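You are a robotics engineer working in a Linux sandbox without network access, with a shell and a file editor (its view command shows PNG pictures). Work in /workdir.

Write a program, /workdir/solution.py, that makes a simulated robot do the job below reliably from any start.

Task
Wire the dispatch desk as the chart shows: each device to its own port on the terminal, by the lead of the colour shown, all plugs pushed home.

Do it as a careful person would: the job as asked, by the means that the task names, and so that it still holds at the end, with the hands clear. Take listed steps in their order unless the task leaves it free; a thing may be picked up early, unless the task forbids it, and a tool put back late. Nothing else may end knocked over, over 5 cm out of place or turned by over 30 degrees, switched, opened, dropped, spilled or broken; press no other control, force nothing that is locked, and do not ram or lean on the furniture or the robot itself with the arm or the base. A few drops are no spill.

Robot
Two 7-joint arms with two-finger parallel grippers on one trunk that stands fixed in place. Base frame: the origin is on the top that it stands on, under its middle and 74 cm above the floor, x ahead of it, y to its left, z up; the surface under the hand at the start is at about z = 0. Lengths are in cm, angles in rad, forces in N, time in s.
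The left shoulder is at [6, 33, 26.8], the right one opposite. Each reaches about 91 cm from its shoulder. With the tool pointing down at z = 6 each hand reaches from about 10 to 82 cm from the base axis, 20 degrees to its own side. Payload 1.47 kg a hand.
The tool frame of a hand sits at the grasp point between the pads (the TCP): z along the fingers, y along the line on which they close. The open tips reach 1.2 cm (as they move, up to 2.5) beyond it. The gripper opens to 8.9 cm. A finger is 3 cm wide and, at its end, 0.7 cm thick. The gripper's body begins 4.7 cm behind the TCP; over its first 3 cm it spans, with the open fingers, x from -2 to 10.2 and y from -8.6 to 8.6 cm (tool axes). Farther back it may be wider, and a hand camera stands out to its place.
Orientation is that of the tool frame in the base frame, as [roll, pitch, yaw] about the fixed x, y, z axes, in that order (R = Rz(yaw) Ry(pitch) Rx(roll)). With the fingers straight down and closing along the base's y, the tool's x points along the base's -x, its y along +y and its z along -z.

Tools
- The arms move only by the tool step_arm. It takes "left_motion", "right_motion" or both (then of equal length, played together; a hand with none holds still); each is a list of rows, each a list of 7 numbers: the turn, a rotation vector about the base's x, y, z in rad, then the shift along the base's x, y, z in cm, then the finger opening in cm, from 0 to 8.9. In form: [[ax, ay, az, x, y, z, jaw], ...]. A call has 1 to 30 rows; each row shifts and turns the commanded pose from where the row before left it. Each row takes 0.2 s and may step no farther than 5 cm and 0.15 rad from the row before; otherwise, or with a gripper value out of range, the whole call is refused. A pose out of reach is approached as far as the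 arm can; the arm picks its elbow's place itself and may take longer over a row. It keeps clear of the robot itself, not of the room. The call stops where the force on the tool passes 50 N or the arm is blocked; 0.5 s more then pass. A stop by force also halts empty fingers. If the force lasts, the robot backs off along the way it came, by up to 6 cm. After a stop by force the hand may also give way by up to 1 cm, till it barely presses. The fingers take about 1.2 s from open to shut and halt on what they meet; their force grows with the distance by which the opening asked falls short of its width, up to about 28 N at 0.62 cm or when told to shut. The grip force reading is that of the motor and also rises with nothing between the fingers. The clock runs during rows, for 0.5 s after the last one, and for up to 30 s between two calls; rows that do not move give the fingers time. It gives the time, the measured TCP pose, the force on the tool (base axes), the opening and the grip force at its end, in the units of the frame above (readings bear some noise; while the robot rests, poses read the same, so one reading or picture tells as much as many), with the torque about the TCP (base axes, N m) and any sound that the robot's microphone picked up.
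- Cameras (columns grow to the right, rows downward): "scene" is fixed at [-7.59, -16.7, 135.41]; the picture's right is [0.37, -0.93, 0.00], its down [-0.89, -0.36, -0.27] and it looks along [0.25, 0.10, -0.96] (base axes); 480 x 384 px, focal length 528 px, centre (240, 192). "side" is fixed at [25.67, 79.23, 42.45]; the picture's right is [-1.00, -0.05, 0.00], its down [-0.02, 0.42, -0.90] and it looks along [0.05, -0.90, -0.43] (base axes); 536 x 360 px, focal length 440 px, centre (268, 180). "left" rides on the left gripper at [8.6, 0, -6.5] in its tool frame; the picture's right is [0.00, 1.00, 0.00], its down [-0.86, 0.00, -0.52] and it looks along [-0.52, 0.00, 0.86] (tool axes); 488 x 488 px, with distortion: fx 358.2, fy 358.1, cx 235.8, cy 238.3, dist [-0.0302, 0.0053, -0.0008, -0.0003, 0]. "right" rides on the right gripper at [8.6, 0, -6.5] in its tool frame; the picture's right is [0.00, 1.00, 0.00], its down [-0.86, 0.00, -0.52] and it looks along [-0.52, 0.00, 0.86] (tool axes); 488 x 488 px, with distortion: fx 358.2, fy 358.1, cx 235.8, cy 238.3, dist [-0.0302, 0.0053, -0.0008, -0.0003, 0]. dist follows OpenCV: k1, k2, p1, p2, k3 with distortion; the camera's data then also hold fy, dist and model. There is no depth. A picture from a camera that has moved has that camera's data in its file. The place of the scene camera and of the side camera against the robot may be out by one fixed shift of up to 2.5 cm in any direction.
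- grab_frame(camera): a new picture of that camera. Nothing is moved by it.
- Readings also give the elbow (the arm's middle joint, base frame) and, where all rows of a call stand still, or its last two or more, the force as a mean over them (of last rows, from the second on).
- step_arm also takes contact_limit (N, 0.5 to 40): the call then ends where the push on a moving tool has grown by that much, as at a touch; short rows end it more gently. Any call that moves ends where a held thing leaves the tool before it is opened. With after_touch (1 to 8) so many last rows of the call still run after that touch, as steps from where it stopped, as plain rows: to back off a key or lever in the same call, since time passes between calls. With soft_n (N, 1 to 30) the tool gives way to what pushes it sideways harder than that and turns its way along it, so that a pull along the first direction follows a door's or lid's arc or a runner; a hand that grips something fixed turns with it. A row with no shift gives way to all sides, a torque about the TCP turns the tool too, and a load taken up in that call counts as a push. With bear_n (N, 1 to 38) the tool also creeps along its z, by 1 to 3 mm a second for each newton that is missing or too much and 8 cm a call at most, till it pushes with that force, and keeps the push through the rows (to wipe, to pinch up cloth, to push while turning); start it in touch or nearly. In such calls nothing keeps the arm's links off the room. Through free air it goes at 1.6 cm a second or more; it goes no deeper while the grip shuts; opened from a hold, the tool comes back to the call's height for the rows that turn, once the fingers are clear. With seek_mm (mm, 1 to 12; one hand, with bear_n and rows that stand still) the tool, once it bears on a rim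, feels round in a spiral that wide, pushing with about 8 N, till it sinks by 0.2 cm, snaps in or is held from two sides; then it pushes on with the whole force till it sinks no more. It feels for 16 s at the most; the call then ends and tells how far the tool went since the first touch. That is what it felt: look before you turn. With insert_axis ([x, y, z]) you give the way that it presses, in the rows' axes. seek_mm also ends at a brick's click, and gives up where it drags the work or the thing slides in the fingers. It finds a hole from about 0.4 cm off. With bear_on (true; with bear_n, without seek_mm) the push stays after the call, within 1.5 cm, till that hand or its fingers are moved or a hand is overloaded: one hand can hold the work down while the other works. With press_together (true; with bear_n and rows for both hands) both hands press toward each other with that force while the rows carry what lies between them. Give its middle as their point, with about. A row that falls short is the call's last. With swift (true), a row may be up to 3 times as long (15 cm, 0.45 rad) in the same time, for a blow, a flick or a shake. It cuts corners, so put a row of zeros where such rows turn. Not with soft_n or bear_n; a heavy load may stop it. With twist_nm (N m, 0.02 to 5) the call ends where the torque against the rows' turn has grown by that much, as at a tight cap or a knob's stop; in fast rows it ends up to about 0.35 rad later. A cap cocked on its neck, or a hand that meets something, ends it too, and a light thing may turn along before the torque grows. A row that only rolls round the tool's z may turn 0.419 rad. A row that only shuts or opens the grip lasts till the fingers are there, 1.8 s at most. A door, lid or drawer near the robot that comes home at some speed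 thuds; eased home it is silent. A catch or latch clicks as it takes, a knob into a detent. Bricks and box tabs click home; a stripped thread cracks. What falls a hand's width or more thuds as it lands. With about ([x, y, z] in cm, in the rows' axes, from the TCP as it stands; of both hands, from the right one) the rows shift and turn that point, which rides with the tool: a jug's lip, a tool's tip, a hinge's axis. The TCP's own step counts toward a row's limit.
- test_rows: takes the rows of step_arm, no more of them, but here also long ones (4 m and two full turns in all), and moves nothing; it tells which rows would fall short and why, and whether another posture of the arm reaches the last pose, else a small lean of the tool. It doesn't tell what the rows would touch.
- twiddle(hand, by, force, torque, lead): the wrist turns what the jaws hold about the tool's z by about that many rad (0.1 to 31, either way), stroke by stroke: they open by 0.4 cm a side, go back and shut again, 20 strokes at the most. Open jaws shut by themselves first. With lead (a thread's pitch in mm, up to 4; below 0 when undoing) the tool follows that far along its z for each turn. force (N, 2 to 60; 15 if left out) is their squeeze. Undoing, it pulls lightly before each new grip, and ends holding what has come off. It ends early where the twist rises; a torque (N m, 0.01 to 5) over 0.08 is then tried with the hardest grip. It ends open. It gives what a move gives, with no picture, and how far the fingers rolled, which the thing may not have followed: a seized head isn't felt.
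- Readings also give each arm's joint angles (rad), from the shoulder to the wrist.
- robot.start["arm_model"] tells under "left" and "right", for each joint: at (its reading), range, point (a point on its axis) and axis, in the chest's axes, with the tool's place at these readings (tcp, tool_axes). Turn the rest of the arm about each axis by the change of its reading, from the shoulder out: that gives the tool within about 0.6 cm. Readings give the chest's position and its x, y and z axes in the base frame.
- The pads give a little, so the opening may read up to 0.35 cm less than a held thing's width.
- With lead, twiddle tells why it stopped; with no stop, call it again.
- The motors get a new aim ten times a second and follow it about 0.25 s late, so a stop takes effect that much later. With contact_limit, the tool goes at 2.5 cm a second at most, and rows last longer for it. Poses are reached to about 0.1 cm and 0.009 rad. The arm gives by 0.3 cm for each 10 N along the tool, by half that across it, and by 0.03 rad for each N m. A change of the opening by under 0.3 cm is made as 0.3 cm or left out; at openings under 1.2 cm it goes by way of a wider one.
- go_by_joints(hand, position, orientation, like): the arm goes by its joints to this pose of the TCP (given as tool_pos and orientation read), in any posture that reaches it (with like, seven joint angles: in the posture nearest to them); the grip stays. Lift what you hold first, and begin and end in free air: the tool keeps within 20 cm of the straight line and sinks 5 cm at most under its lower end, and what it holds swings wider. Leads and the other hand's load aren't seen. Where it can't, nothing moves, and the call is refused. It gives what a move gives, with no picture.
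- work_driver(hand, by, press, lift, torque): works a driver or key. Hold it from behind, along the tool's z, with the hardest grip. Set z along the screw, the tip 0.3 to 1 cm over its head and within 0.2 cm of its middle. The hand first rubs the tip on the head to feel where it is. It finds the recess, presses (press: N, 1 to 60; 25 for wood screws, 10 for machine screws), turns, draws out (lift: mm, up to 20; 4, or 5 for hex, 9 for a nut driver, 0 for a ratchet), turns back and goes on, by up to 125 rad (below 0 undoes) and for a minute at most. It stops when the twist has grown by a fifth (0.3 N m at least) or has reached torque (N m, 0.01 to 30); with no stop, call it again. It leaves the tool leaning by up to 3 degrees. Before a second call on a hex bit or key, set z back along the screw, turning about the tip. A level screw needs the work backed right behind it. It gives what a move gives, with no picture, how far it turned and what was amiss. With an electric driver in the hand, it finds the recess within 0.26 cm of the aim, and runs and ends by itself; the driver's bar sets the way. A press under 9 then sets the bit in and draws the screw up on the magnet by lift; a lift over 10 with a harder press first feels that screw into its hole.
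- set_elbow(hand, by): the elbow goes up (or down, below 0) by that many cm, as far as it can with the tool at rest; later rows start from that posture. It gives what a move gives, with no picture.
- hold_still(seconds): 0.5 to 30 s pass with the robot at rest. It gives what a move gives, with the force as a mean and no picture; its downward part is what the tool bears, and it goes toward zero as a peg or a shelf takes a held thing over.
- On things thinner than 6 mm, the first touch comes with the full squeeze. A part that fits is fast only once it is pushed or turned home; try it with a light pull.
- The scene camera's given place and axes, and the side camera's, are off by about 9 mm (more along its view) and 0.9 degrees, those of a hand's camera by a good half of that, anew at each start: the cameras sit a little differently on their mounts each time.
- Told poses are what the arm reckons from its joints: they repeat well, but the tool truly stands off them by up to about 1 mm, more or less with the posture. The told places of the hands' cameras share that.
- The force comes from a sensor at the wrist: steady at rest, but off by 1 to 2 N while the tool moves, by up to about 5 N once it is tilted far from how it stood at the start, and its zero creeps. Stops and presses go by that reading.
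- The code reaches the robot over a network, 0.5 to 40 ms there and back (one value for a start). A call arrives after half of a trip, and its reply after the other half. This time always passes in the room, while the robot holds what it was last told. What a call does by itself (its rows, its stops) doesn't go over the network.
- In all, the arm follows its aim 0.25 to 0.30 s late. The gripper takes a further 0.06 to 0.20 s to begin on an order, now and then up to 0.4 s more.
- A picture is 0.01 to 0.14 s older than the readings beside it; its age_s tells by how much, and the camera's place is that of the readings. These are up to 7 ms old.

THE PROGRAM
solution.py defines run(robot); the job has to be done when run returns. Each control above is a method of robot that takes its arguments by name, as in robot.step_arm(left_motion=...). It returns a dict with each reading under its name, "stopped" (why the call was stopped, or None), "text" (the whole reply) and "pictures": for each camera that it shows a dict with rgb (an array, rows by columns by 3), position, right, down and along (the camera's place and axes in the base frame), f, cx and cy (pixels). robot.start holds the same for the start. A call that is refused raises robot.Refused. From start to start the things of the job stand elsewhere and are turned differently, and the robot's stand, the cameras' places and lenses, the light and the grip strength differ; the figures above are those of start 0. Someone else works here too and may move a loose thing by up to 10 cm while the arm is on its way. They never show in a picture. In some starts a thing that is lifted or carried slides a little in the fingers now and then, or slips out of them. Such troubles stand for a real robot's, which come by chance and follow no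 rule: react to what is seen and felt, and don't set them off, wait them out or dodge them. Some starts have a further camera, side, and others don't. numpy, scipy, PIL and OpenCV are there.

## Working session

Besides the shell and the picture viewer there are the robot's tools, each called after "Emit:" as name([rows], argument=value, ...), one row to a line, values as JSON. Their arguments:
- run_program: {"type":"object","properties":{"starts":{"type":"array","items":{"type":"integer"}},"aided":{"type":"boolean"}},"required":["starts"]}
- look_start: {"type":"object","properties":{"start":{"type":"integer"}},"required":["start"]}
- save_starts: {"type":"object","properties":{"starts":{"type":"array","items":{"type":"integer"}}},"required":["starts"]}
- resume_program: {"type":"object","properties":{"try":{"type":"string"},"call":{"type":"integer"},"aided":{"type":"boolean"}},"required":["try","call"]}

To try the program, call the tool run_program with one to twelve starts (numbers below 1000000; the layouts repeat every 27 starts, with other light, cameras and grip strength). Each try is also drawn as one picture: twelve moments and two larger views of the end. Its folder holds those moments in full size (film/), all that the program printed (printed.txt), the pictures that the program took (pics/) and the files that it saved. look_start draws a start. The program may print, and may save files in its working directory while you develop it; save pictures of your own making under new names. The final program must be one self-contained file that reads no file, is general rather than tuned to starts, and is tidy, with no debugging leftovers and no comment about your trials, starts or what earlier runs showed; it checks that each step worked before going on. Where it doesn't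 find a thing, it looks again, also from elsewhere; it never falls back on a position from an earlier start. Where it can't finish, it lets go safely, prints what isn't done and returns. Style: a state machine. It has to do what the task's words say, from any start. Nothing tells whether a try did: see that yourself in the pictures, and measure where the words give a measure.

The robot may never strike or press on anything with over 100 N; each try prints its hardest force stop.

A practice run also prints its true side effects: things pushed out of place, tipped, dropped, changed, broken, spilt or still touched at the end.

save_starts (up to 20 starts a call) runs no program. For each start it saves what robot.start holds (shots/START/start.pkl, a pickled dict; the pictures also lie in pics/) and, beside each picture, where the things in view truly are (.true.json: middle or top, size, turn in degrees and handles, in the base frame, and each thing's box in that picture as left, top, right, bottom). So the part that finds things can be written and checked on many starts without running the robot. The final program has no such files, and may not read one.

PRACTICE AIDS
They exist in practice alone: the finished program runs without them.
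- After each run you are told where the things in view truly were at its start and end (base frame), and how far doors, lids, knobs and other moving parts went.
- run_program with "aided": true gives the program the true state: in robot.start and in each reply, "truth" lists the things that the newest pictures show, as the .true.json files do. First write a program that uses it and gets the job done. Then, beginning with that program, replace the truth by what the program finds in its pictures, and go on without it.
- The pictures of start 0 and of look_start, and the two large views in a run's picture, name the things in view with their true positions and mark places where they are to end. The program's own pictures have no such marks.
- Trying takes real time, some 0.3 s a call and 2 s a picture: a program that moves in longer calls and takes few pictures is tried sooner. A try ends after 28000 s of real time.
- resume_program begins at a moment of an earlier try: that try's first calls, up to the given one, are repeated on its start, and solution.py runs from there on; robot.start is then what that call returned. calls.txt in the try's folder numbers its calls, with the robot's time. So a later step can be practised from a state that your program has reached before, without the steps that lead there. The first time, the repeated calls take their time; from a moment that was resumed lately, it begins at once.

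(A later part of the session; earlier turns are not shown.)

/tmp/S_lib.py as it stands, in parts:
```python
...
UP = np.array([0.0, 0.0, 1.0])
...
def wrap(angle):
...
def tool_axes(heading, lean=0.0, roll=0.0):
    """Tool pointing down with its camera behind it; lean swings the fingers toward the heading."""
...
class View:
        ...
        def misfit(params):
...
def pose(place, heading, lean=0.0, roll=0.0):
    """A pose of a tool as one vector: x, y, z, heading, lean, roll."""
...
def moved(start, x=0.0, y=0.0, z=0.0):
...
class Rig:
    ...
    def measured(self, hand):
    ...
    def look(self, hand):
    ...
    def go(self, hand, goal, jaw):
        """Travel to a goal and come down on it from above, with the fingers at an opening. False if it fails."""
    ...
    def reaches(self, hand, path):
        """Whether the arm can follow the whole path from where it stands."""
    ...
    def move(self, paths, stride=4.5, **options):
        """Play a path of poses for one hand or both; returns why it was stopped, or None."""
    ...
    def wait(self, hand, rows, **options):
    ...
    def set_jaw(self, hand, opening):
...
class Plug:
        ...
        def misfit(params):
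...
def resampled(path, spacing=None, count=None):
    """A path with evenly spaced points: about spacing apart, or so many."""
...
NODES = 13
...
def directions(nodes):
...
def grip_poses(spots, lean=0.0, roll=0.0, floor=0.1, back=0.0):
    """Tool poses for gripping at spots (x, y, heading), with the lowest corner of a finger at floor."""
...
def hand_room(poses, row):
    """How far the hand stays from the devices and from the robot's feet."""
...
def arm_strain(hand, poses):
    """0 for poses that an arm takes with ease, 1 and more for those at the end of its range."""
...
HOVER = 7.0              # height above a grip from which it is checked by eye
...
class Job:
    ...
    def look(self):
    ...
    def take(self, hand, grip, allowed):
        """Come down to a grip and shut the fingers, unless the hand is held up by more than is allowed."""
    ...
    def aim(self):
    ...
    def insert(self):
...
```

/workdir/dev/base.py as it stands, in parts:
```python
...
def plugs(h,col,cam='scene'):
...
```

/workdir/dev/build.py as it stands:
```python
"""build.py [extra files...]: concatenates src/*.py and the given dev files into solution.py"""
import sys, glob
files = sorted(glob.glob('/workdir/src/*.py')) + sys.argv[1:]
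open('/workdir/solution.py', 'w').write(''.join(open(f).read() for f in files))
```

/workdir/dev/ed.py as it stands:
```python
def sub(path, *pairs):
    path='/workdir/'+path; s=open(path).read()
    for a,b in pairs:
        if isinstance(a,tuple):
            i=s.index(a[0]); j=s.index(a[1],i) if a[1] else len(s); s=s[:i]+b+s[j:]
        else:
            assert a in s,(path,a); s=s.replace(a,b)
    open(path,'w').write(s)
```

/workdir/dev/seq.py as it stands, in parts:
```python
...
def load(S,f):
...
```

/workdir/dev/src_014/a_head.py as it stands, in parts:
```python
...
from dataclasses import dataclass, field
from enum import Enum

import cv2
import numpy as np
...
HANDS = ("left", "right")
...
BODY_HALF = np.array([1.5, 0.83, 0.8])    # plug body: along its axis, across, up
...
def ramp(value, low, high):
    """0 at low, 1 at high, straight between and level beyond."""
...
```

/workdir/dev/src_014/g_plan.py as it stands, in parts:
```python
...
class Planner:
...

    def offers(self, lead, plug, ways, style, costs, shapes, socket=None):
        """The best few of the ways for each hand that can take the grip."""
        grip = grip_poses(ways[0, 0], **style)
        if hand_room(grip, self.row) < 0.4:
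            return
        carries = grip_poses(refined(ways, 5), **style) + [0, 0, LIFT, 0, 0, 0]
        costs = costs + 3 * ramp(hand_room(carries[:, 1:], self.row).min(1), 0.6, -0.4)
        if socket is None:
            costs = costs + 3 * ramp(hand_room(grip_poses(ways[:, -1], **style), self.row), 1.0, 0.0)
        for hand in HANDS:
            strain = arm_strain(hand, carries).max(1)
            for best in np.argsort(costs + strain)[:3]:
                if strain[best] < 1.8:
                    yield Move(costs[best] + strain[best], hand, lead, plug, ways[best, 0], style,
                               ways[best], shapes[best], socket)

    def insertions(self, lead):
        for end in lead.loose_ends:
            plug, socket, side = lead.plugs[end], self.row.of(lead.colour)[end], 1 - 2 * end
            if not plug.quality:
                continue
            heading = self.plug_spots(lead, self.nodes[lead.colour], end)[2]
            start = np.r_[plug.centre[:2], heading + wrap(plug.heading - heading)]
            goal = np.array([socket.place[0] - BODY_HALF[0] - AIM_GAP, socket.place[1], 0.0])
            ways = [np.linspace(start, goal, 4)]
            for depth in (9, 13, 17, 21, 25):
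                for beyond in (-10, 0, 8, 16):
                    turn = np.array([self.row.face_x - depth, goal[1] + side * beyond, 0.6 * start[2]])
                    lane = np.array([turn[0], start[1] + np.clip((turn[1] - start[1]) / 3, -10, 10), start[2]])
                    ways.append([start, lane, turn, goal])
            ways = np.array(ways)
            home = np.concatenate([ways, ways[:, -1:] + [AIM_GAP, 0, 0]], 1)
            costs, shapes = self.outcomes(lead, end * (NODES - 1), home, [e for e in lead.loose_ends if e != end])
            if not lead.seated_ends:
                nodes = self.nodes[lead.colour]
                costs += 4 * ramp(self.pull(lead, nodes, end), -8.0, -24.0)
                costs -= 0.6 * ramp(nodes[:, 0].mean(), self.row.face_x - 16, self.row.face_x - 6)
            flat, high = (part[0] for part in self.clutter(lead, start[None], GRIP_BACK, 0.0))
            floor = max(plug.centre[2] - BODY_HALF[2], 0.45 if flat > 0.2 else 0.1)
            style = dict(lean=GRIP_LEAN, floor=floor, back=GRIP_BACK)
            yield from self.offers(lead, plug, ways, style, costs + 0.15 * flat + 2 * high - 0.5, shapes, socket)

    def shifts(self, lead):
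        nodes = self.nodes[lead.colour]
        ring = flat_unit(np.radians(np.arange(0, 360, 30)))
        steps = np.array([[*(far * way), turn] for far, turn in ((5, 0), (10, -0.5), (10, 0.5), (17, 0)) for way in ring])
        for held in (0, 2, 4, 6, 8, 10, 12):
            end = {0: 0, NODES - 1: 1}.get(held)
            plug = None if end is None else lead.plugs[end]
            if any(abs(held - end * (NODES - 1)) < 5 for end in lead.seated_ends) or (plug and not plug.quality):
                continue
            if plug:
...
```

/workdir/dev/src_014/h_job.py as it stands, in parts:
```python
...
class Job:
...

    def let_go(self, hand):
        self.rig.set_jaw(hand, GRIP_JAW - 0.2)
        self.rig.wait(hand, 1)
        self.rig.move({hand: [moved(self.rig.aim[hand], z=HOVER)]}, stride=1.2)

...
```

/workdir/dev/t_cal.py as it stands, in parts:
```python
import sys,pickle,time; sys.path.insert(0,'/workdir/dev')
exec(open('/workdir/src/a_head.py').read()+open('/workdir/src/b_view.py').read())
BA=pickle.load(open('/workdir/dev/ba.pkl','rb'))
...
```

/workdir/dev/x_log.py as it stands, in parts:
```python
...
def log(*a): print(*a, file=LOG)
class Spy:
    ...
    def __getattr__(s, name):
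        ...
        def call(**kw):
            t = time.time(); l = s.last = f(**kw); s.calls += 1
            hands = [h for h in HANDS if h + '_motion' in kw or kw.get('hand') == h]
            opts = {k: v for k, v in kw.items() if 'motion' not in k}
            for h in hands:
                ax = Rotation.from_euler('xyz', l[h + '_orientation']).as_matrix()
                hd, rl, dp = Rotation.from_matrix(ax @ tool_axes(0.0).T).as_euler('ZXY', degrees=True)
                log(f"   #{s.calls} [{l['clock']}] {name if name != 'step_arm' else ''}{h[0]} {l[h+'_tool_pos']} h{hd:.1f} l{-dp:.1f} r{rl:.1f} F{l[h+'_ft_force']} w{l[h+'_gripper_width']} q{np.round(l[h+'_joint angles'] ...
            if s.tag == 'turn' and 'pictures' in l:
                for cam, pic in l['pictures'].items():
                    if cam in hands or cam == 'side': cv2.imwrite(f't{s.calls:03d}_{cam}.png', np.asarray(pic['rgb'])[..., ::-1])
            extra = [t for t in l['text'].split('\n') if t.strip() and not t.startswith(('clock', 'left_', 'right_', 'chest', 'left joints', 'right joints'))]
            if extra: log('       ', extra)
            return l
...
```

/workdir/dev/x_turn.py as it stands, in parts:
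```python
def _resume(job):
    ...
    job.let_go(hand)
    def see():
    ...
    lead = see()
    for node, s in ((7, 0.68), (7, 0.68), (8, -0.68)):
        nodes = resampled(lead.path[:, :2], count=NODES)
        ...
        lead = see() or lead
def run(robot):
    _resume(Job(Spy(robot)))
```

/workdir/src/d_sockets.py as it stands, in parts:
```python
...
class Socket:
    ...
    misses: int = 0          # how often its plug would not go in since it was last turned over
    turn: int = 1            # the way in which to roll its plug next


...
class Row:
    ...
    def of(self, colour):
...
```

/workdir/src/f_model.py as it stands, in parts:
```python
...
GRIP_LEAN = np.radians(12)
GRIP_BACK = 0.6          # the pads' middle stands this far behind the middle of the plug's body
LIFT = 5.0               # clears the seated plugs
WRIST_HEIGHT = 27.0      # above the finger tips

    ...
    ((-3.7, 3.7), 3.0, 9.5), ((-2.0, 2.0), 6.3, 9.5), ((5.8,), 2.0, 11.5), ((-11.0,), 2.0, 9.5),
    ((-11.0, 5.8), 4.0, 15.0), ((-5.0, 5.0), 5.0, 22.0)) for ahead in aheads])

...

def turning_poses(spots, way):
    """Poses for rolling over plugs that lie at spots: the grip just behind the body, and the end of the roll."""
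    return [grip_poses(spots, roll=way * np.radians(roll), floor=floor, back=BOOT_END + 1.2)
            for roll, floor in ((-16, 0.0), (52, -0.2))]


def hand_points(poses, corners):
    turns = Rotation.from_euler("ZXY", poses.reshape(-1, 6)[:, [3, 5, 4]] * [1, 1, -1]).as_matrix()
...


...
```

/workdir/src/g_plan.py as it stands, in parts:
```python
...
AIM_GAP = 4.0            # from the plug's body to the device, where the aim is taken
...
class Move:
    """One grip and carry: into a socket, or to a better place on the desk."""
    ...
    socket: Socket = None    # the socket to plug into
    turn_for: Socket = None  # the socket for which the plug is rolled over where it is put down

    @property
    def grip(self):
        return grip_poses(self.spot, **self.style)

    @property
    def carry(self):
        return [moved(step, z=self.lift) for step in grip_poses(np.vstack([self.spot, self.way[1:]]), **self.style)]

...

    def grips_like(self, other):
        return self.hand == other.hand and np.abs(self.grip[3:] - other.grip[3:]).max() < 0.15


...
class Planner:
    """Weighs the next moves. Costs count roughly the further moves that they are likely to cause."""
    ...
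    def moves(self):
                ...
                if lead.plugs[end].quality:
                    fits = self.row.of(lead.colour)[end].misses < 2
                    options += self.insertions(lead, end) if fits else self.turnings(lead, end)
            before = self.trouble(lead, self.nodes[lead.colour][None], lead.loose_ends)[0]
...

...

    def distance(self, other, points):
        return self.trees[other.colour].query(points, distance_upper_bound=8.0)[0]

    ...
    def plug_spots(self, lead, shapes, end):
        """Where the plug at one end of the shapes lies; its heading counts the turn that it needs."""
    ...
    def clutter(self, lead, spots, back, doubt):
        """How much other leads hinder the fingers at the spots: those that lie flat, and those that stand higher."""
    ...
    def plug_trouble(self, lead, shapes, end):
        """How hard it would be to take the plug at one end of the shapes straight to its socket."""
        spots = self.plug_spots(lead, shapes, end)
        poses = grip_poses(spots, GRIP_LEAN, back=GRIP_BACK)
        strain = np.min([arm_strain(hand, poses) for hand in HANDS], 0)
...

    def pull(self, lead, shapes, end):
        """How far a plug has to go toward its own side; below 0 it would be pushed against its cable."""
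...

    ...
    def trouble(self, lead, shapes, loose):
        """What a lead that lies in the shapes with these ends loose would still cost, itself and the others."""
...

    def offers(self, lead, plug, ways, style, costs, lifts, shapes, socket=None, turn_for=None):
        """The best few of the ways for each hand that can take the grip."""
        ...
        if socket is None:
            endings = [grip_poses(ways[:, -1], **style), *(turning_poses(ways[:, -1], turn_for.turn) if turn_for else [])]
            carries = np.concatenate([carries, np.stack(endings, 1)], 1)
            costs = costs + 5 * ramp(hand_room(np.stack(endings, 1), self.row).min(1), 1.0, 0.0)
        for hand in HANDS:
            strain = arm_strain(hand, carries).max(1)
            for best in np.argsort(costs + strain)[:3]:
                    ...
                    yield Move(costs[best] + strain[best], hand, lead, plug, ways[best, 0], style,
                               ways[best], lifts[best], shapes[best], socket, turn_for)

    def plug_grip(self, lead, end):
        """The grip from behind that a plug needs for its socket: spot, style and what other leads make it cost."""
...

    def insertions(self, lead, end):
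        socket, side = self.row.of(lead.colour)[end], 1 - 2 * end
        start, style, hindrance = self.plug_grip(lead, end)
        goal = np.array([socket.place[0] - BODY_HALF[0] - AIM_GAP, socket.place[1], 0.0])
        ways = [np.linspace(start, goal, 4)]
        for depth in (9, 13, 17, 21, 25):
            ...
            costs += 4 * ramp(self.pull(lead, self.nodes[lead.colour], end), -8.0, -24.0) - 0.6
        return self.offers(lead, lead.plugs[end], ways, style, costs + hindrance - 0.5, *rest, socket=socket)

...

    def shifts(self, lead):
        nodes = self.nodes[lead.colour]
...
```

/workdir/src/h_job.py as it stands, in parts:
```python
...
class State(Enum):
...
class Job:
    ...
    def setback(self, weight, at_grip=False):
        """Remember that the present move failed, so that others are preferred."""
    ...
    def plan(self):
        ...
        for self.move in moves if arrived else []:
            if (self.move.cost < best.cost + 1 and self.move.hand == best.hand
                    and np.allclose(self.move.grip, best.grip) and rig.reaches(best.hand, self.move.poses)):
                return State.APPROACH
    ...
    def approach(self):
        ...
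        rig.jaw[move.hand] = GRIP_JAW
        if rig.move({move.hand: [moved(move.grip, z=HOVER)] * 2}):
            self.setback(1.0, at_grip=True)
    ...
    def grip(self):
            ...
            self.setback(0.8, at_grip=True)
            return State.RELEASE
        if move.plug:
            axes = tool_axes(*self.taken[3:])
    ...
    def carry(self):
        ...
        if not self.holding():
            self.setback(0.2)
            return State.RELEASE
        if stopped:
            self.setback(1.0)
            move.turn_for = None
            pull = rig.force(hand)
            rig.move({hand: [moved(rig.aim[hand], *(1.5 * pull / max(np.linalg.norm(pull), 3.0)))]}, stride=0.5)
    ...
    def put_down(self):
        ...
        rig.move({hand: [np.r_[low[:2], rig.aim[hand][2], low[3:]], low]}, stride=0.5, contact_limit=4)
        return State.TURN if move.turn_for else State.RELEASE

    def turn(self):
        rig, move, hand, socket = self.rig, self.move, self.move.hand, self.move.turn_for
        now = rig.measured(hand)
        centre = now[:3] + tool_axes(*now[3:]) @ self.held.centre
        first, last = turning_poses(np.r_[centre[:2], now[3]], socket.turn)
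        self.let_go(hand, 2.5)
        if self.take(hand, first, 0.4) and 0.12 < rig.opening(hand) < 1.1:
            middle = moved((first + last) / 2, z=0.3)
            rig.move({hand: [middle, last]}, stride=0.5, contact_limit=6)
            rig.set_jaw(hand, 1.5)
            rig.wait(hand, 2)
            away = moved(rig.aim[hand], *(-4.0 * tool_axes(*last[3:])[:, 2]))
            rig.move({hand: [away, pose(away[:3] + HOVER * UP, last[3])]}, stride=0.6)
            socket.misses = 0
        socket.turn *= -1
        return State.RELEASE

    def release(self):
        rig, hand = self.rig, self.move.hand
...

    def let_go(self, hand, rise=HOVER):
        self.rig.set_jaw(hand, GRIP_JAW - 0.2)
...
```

View /workdir/dev/v/m.png

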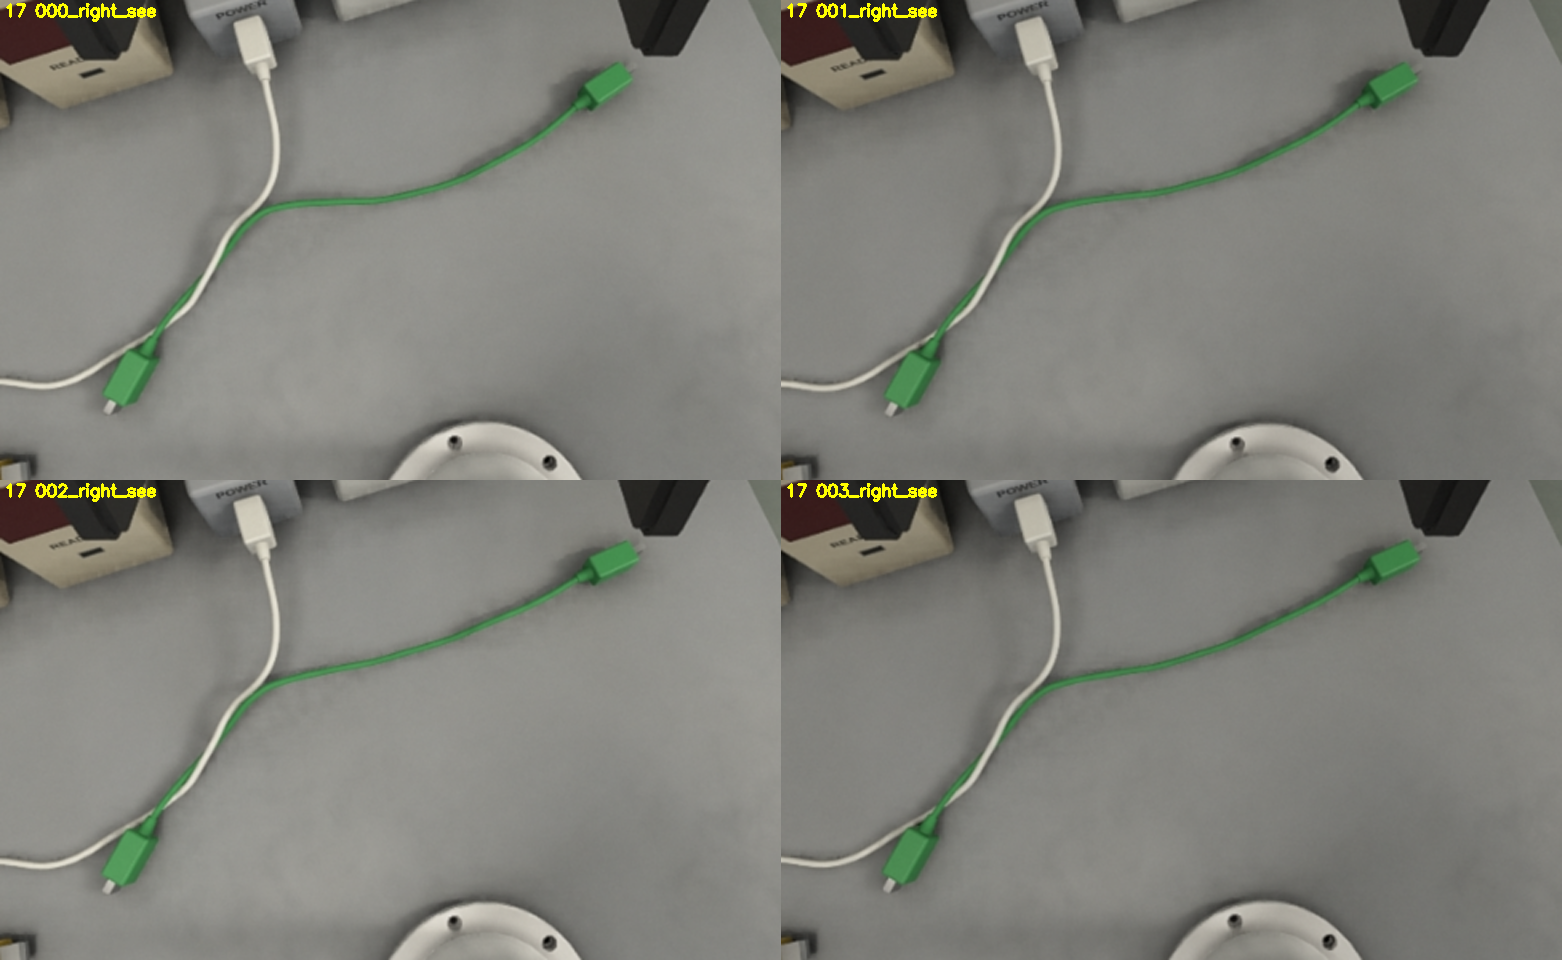

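```bash
cd /workdir && python3 - <<'E'
import sys; sys.path.insert(0,'/workdir/dev')
from ed import sub
sub('dev/x_turn.py',(("    for node, s in","def run(robot)"),'''    for node, lift in ((9, 5.5), (10, 4.0), (9, 5.5)):
        nodes = resampled(lead.path[:, :2], count=NODES)
        along = directions(nodes)[node - 1:node + 1].mean()
        spot = np.r_[nodes[node], wrap(along)]; log('spot', spot)
        first, last = grip_poses(spot, roll=np.radians(-6), floor=0.0), grip_poses(spot, roll=np.radians(54), floor=-0.2)
        rig.go(hand, moved(first, z=2.5), 2.0)
        job.take(hand, first, 0.3)
        log('reach', rig.reaches(hand, [moved(first, z=lift), moved(last, z=lift - 1), last]), hand_room(last, job.row), arm_strain(hand, last))
        rig.move({hand: [moved(first, z=lift), moved(last, z=lift - 1), last]}, stride=0.5, contact_limit=6)
        spy.tag = 'low'; rig.look(hand)
        rig.set_jaw(hand, 1.5); rig.wait(hand, 2)
        away = moved(rig.aim[hand], *(-2.0 * tool_axes(*last[3:])[:, 2]))
        rig.move({hand: [away, pose(away[:3] + HOVER * UP, last[3])]}, stride=0.6)
        lead = see() or lead
'''))
E
python3 dev/build.py dev/x_log.py dev/x_state.py dev/x_turn.py
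```

```text
(no output)
```

Emit:
resume_program(try="015_start17", call=245)

```text
start 17: the program ran to its end; ended at 487 s after 55 calls; force stops 0; side effects: none; picture: runs/018_start17/film.png
truly, at the start (base frame, cm): blue lead middle [30.4, -6.0, 0.3]; blue plug middle [32.1, 17.4, 0.8], turned -4.0 degrees; blue plug middle [28.6, -29.3, 0.8], turned 176.0 degrees; green lead middle [31.8, -36.9, 0.3]; green plug middle [34.1, -19.1, 0.8], turned -7.0 degrees; green plug middle [29.5, -54.7, 0.8], turned 173.0 degrees; red lead middle [31.7, 16.0, 0.5]; red plug middle [32.6, 33.9, 0.8], turned 1.0 degrees; red plug middle [33.5, -1.9, 0.8], turned -179.0 degrees; white lead middle [20.9, -18.0, 0.3]; white plug middle [27.0, 0.5, 0.8], turned -18.0 degrees; white plug middle [14.9, -36.5, 0.8], turned 162.0 degrees; yellow lead middle [19.9, 13.2, 0.3]; yellow plug middle [22.0, 32.7, 0.8], turned -6.0 degrees; yellow plug middle [17.9, -6.4, 0.8], turned 174.0 degrees; wiring chart middle [62.8, -3.0, 13.3], turned -90.0 degrees
truly, at the end (base frame, cm): blue lead middle [27.6, 16.9, 1.4]; blue plug middle [37.4, 31.5, 3.4], turned -89.0 degrees; blue plug middle [37.4, 1.6, 3.4], turned -90.0 degrees; green lead middle [27.8, -31.8, 1.1]; green plug middle [20.8, -16.1, 0.9], turned 133.0 degrees; green plug middle [28.6, -49.5, 0.9], turned -95.0 degrees; red lead middle [22.2, 23.1, 0.6]; red plug middle [33.8, 35.6, 0.8], turned -46.0 degrees; red plug middle [18.8, 6.4, 0.8], turned -179.0 degrees; white lead middle [25.5, -17.3, 1.2]; white plug middle [23.4, 1.1, 0.8], turned -2.0 degrees; white plug middle [37.4, -29.0, 3.5], turned -90.0 degrees; yellow lead middle [19.9, 13.2, 0.3]; yellow plug middle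 [22.0, 32.7, 0.8], turned -6.0 degrees; yellow plug middle [17.9, -6.4, 0.8], turned 174.0 degrees
```

```bash
cd /workdir && python3 dev/pics.py 2 1.6 crop=0,120,488,420 018_start17:0,2,4,6; sed 's/ q\[[^]]*\]//' runs/018_start17/log.txt | grep -v "pic\|go_by\|stopped in row [0-9]* (right hand): the force on the tool changed by as much as was asked; the commanded pose now" | cut -c1-150 | grep -v "w8.8\|w1.4\|w2" | head -30;
```

```text
spot [ 26.53 -40.79  -1.43]
   #9 [418.4] r [26.7, -40.8, 5.09] h-82.0 l-0.1 r-6.1 F[-0.1, 0.5, 0.2] w1.96   (3s)
   #11 [421.5] r [26.73, -40.78, 2.64] h-81.9 l-0.1 r-6.0 F[-1.1, 1.5, 3.6] w1.92   (1s)
   #12 [422.8] r [26.77, -40.78, 2.59] h-81.9 l-0.1 r-6.0 F[-0.4, 0.4, 0.5] w0.28   (5s)
   #13 [423.8] r [26.77, -40.78, 2.59] h-81.9 l-0.1 r-6.0 F[-0.4, 0.4, 0.6] w0.28   (4s)
reach False -2.6893601556506157 2.093425114757974
   #15 [428.0] r [26.3, -40.77, 7.85] h-81.7 l0.1 r13.1 F[-0.7, -0.1, -0.6] w0.28 {'contact_limit': 6}  (19s)
        ['right hand out of reach, approached as far as the arm can: row 16 (row 16: joint 4 at its end (1 is at the shoulder); short by 0.2 cm and 0.
spot [ 28.05 -43.88  -1.54]
   #25 [443.0] r [28.26, -43.92, 5.03] h-88.3 l-0.1 r-6.3 F[-0.2, 0.4, 0.4] w1.96   (2s)
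   #27 [446.1] r [28.36, -43.91, 2.67] h-88.2 l-0.0 r-6.1 F[-1.0, 1.4, 3.3] w1.96   (1s)
   #28 [447.5] r [28.25, -43.9, 2.55] h-88.2 l-0.0 r-6.1 F[-0.1, 0.5, 0.2] w0.28   (3s)
   #29 [448.4] r [28.25, -43.9, 2.55] h-88.2 l-0.0 r-6.1 F[-0.1, 0.5, 0.2] w0.28   (3s)
reach False -0.7863402295191628 2.004775322474777
   #31 [452.8] r [27.42, -43.92, 6.26] h-88.2 l-0.2 r17.4 F[-1.2, -0.3, -0.7] w0.28 {'contact_limit': 6}  (12s)
        ['right hand out of reach, approached as far as the arm can: row 12 (row 12: joint 4 at its end (1 is at the shoulder); short by 0.1 cm and 0.
        ["right hand out of reach, approached as far as the arm can: row 3 (row 3: the arm would meet the robot's body; short by 0.5 cm and 0.0 rad)"]
spot [ 28.45 -40.72  -1.57]
   #44 [469.7] r [28.64, -40.74, 2.56] h-90.1 l0.1 r-6.0 F[-0.1, 0.5, 0.5] w0.28   (3s)
   #45 [470.7] r [28.65, -40.75, 2.57] h-90.1 l0.1 r-6.0 F[-0.1, 0.6, 0.4] w0.28   (3s)
reach False -4.2065524262374225 2.0
   #47 [475.8] r [27.99, -40.76, 7.82] h-90.1 l-0.3 r13.9 F[-0.7, -0.3, -0.6] w0.28 {'contact_limit': 6}  (15s)
        ['right hand out of reach, approached as far as the arm can: row 15 (row 15: joint 4 at its end (1 is at the shoulder); short by 0.3 cm and 0.
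   #52 [483.2] r [26.39, -40.73, 25.03] h-90.0 l-0.0 r-0.0 F[-0.5, 0.0, -0.1] w8.27   (1s)
```

View /workdir/dev/v/m.png

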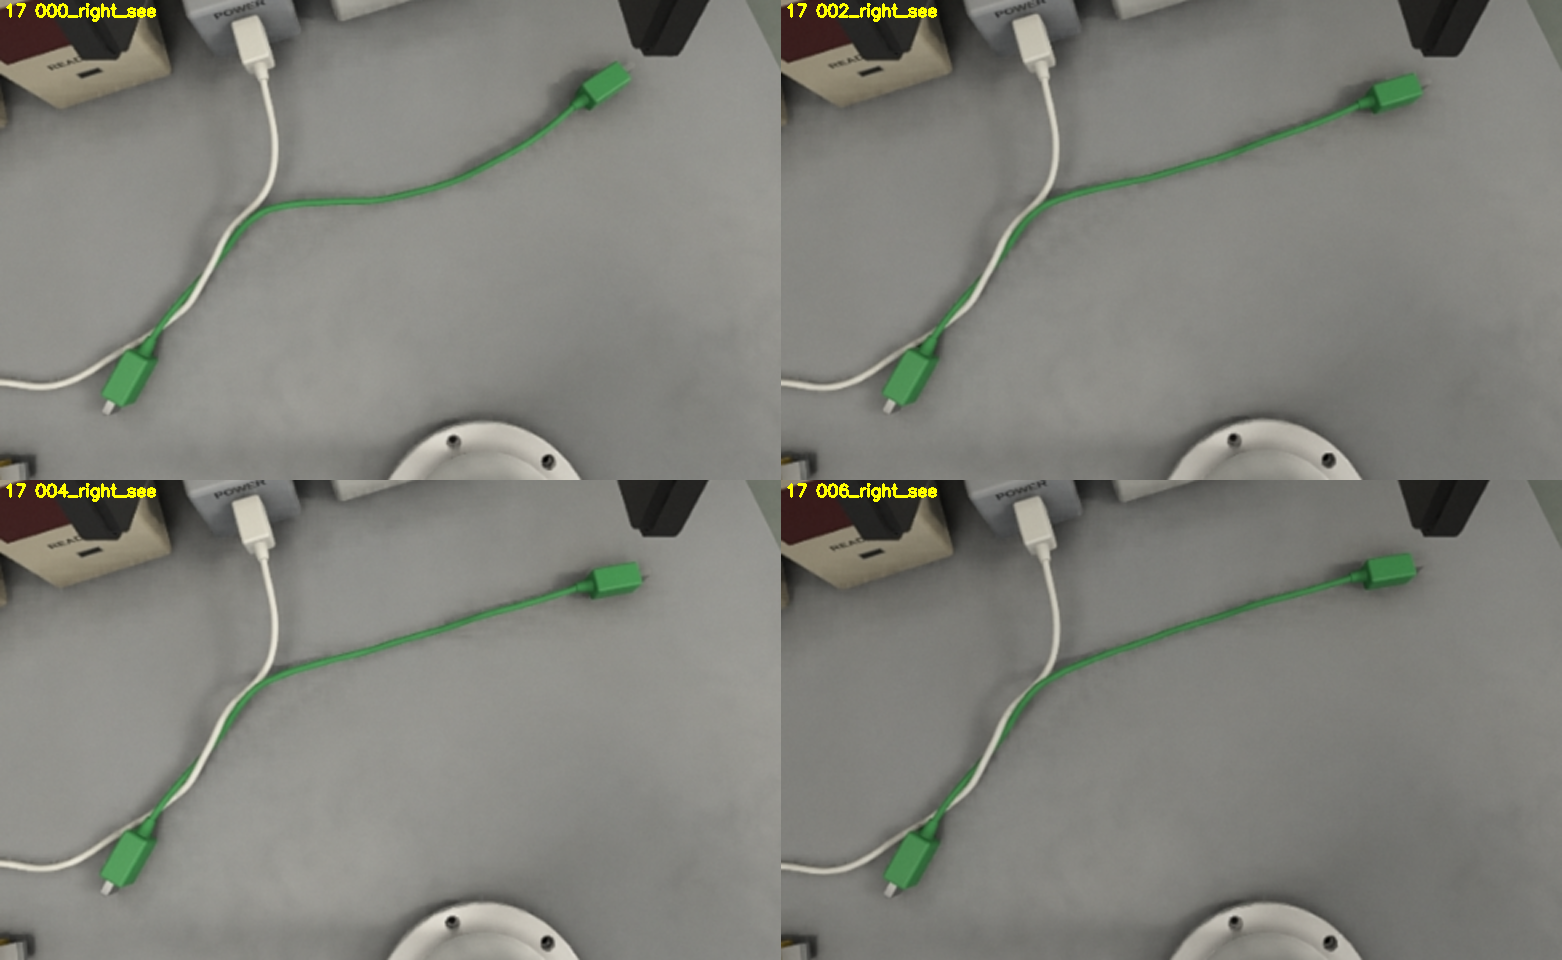

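```bash
cd /workdir && python3 - <<'E'
import sys; sys.path.insert(0,'/workdir/dev')
from ed import sub
sub('src/d_sockets.py',("    turn: int = 1            # the way in which to roll its plug next\n","    turns: tuple = (1, -1)   # the ways in which its plug may be rolled next\n"))
sub('src/f_model.py',
("((-5.0, 5.0), 5.0, 22.0))","((-5.0, 5.0), 5.0, 22.0), ((-5.0, 5.0), 5.0, 30.0))"),
(("def turning_poses(","def hand_points("),'''def turning_poses(spots, way):
    """The poses in which a hand that twists a cable takes it and lets it go."""
    return np.stack([grip_poses(spots, roll=way * roll, floor=floor) for roll, floor in zip(TURN_ROLLS, (0, -0.2))], -2)


'''),
("WRIST_HEIGHT =","TURN_ROLLS = np.radians((-6, 54))\nWRIST_HEIGHT ="))
sub('src/g_plan.py',
("    turn_for: Socket = None  # the socket for which the plug is rolled over where it is put down\n",
 "    turn_for: Socket = None  # the socket whose plug is rolled over by twisting the cable ...\n    turn: int = 0            # ... and the way, about the cable's run from the left plug to the right\n"),
(("    @property\n    def poses(self)","    def grips_like"),'''    @property
    def ending(self):
        if self.turn_for:
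            return turning_poses(self.spot, -np.sign(self.style["roll"]))[-1]
        return moved(self.carry[-1], x=AIM_GAP, z=-LIFT / 2) if self.socket else moved(self.carry[-1], z=-self.lift)

'''),
("                    fits = self.row.of(lead.colour)[end].misses < 2\n                    options += self.insertions(lead, end) if fits else self.turnings(lead, end)",
 "                    options += self.turnings(lead, end) if self.misfit(lead, end) else self.insertions(lead, end)"),
("    def distance(self",'''    def misfit(self, lead, end):
        """Whether a plug has to be rolled over before it will go in."""
        return self.row.of(lead.colour)[end].misses >= 2

    def distance(self'''),
("        spots = self.plug_spots(lead, shapes, end)\n        poses = grip_poses(spots, GRIP_LEAN","""        if self.misfit(lead, end):
            return np.min([costs for costs, *_ in self.twists(lead, shapes, end)], 0)
        spots = self.plug_spots(lead, shapes, end)
        poses = grip_poses(spots, GRIP_LEAN"""),
("    def pull(self",'''    def twists(self, lead, shapes, end):
        """The ways to roll over the plug at one end of the shapes: costs, hand, spots, the cable's and the hand's way."""
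        for held in (NODES - 3, NODES - 4, NODES - 5) if end else (2, 3, 4):
            spots = np.c_[shapes[:, held], wrap(directions(shapes)[:, held - 1:held + 1].mean(1))]
            hindrance = 1.5 * sum(self.clutter(lead, spots, 0.0, 0.5)) + 0.2 * (held % 2 == 0)
            for half_turns, turn in product((-1, 0, 1), self.row.of(lead.colour)[end].turns):
                grips, way = spots + [0, 0, np.pi * half_turns], -turn if half_turns else turn
                poses = turning_poses(grips, way)
                room = hand_room(poses, self.row).min(1)
                costs = hindrance + 1.5 * ramp(room, 2.5, 0.5) + 0.1 * np.maximum(-room, 0)
                for hand in HANDS:
                    yield costs + arm_strain(hand, poses).max(1), hand, grips, turn, way

    def pull(self'''),
("shapes, socket=None, turn_for=None):","shapes, socket=None):"),
(("            endings = [grip_poses","        for hand in HANDS:\n            strain"),"            costs = costs + 3 * ramp(hand_room(grip_poses(ways[:, -1], **style), self.row), 1.0, 0.0)\n"),
("shapes[best], socket, turn_for)","shapes[best], socket)"),
(("    def plug_grip(self","        goal = np.array([socket.place[0]"),'''    def insertions(self, lead, end):
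        plug, socket, side = lead.plugs[end], self.row.of(lead.colour)[end], 1 - 2 * end
        heading = self.plug_spots(lead, self.nodes[lead.colour], end)[2]
        start = np.r_[plug.centre[:2], heading + wrap(plug.heading - heading)]
'''),
(("        return self.offers(lead, lead.plugs[end], ways, style, costs + hindrance","    def shifts(self"),'''        flat, high = (part[0] for part in self.clutter(lead, start[None], GRIP_BACK, 0.0))
        floor = max(plug.centre[2] - BODY_HALF[2], 0.45 if flat > 0.2 else 0.1)
        style = dict(lean=GRIP_LEAN, floor=floor, back=GRIP_BACK)
        return self.offers(lead, plug, ways, style, costs + 0.15 * flat + 2 * high - 0.5, *rest, socket)

    def turnings(self, lead, end):
        nodes, socket = self.nodes[lead.colour], self.row.of(lead.colour)[end]
        staying = self.trouble(lead, nodes[None], lead.loose_ends)[0]
        for (cost,), hand, (spot,), turn, way in self.twists(lead, nodes[None], end):
            if hand_room(turning_poses(spot, way), self.row).min() > 0.8 and cost < 2.0:
                yield Move(staying + cost - 1.5, hand, lead, None, spot, dict(roll=way * TURN_ROLLS[0], floor=0.0),
                           np.array([spot, spot]), LIFT, nodes, turn_for=socket, turn=turn)

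'''))
sub('src/a_head.py',("from enum import Enum\n","from enum import Enum\nfrom itertools import product\n"))
sub('src/h_job.py',
("""            if (self.move.cost < best.cost + 1 and self.move.hand == best.hand
                    and np.allclose(self.move.grip, best.grip) and rig.reaches(best.hand, self.move.poses)):""",
"""            if (self.move.cost < best.cost + 1 and self.move.hand == best.hand and np.allclose(self.move.grip, best.grip)
                    and rig.reaches(best.hand, [best.grip, *self.move.carry, self.move.ending])):"""),
("            move.turn_for = None\n",""),
("        self.setback(0.2)\n        return State.PUT_DOWN","        self.setback(0.2)\n        return State.TURN if move.turn_for else State.PUT_DOWN"),
("        return State.TURN if move.turn_for else State.RELEASE\n","        return State.RELEASE\n"),
(("    def turn(self):","    def release(self)"),'''    def turn(self):
        rig, move, hand = self.rig, self.move, self.move.hand
        rig.move({hand: [moved(move.ending, z=LIFT - 1), move.ending]}, stride=0.5, contact_limit=6)
        rolled = abs(rig.measured(hand)[5] - move.ending[5]) < 0.1
        rig.set_jaw(hand, 1.5)
        rig.wait(hand, 2)
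        away = moved(rig.aim[hand], *(-2.0 * tool_axes(*rig.aim[hand][3:])[:, 2]))
        rig.move({hand: [away, pose(away[:3] + HOVER * UP, away[3])]}, stride=0.6)
        if rolled:
            move.turn_for.misses, move.turn_for.turns = 0, (-move.turn,)
        else:
            self.setback(1.0)
        return State.LOOK

'''),
("    def let_go(self, hand, rise=HOVER):","    def let_go(self, hand):"),("z=rise)","z=HOVER)"))
sub('dev/x_log.py',(("            if s.tag == 'turn'","            extra = ["),""))
E
python3 dev/mk_resume.py 015_start17 2 6 "
for s in job.row.of('green'): s.misses = 2
_m = Planner.moves
Planner.moves = lambda self: [m for m in _m(self) if m.lead.colour == 'green']
"; cat > dev/t_move.py <<'E'
"""t_move.py RUN MOVE [code]: the best moves that the present planner finds in a logged state"""
import sys,time; sys.path.insert(0,'/workdir/dev')
from seq import *
S=lib(); np.set_printoptions(precision=0,suppress=True,linewidth=200)
d,row,leads=load(S,f'/workdir/runs/{sys.argv[1]}/m{int(sys.argv[2]):02d}.pkl')
for l in leads:
    for p in l.plugs: p.quality=1.0
keep=lambda m:True
exec(sys.argv[3] if len(sys.argv)>3 else '')
t=time.time(); ms=[m for m in S.Planner(row,leads,[]).moves() if keep(m)]; seen=set()
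for m in ms:
    tag=f"{m.lead.colour[0]}{'I' if m.socket else 'T' if m.turn_for else 'p' if m.plug else 'c'}{m.hand[0].upper()}"; key=(tag,tuple(m.spot[:2].round()))
    if key not in seen and len(seen)<10: seen.add(key); print(tag,'%.2f'%m.cost,(m.way*[1,1,57.3]).round().tolist(),'roll %.0f lift %.1f'%(np.degrees(m.style.get('roll',0)),m.lift))
print('%.1fs'%(time.time()-t))
E
sed -i 's/so=\[S.Socket(\*\*s) for s in d\[.sockets.\]\]/so=[S.Socket(**{k:v for k,v in s.items() if k!="turn"}) for s in d["sockets"]]/' dev/seq.py
python3 dev/t_move.py 015_start17 2 "
for s in row.of('green'): s.misses=2
keep=lambda m:m.lead.colour=='green'"; python3 dev/t_move.py 014_start30 14 "
for s in row.of('red'): s.misses=2
keep=lambda m:m.lead.colour=='red'"
```

```text
resume at call 39
gpR -5.20 [[22.0, -50.0, -278.0], [12.0, -50.0, -249.0]] roll 22 lift 2.0
gpR -4.53 [[21.0, -16.0, -44.0], [21.0, -33.0, -44.0]] roll -16 lift 2.0
gpL -4.43 [[21.0, -16.0, -44.0], [21.0, -33.0, -44.0]] roll -22 lift 2.0
gcR -3.37 [[26.0, -32.0, -111.0], [26.0, -49.0, -111.0]] roll 0 lift 2.0
gcR -2.93 [[23.0, -44.0, -277.0], [31.0, -58.0, -277.0]] roll 0 lift 2.0
gcL -2.51 [[25.0, -35.0, 71.0], [20.0, -26.0, 99.0]] roll 0 lift 2.0
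gcR -2.47 [[25.0, -35.0, -109.0], [25.0, -52.0, -109.0]] roll 0 lift 2.0
gcR -2.29 [[23.0, -41.0, -282.0], [32.0, -55.0, -282.0]] roll 0 lift 2.0
gcR -2.20 [[24.0, -38.0, -106.0], [33.0, -52.0, -106.0]] roll 0 lift 2.0
gcL -1.37 [[26.0, -32.0, 69.0], [21.0, -23.0, 98.0]] roll 0 lift 2.0
2.9s
rTL -1.30 [[26.0, -7.0, 36.0], [26.0, -7.0, 36.0]] roll 6 lift 5.0
rTR -1.30 [[26.0, -7.0, 36.0], [26.0, -7.0, 36.0]] roll 6 lift 5.0
rTL -1.26 [[29.0, -6.0, 29.0], [29.0, -6.0, 29.0]] roll 6 lift 5.0
rTR -1.26 [[29.0, -6.0, 29.0], [29.0, -6.0, 29.0]] roll 6 lift 5.0
rcL 1.47 [[29.0, -6.0, 29.0], [25.0, -9.0, 29.0]] roll 0 lift 2.0
rcR 1.47 [[29.0, -6.0, 29.0], [25.0, -9.0, 29.0]] roll 0 lift 2.0
rcR 1.71 [[26.0, -7.0, -144.0], [22.0, -10.0, -144.0]] roll 0 lift 2.0
rcL 1.71 [[26.0, -7.0, 36.0], [22.0, -10.0, 36.0]] roll 0 lift 2.0
rcL 3.52 [[32.0, -4.0, 39.0], [27.0, -7.0, 39.0]] roll 0 lift 2.0
rcR 3.52 [[32.0, -4.0, 39.0], [27.0, -7.0, 39.0]] roll 0 lift 2.0
1.6s
```

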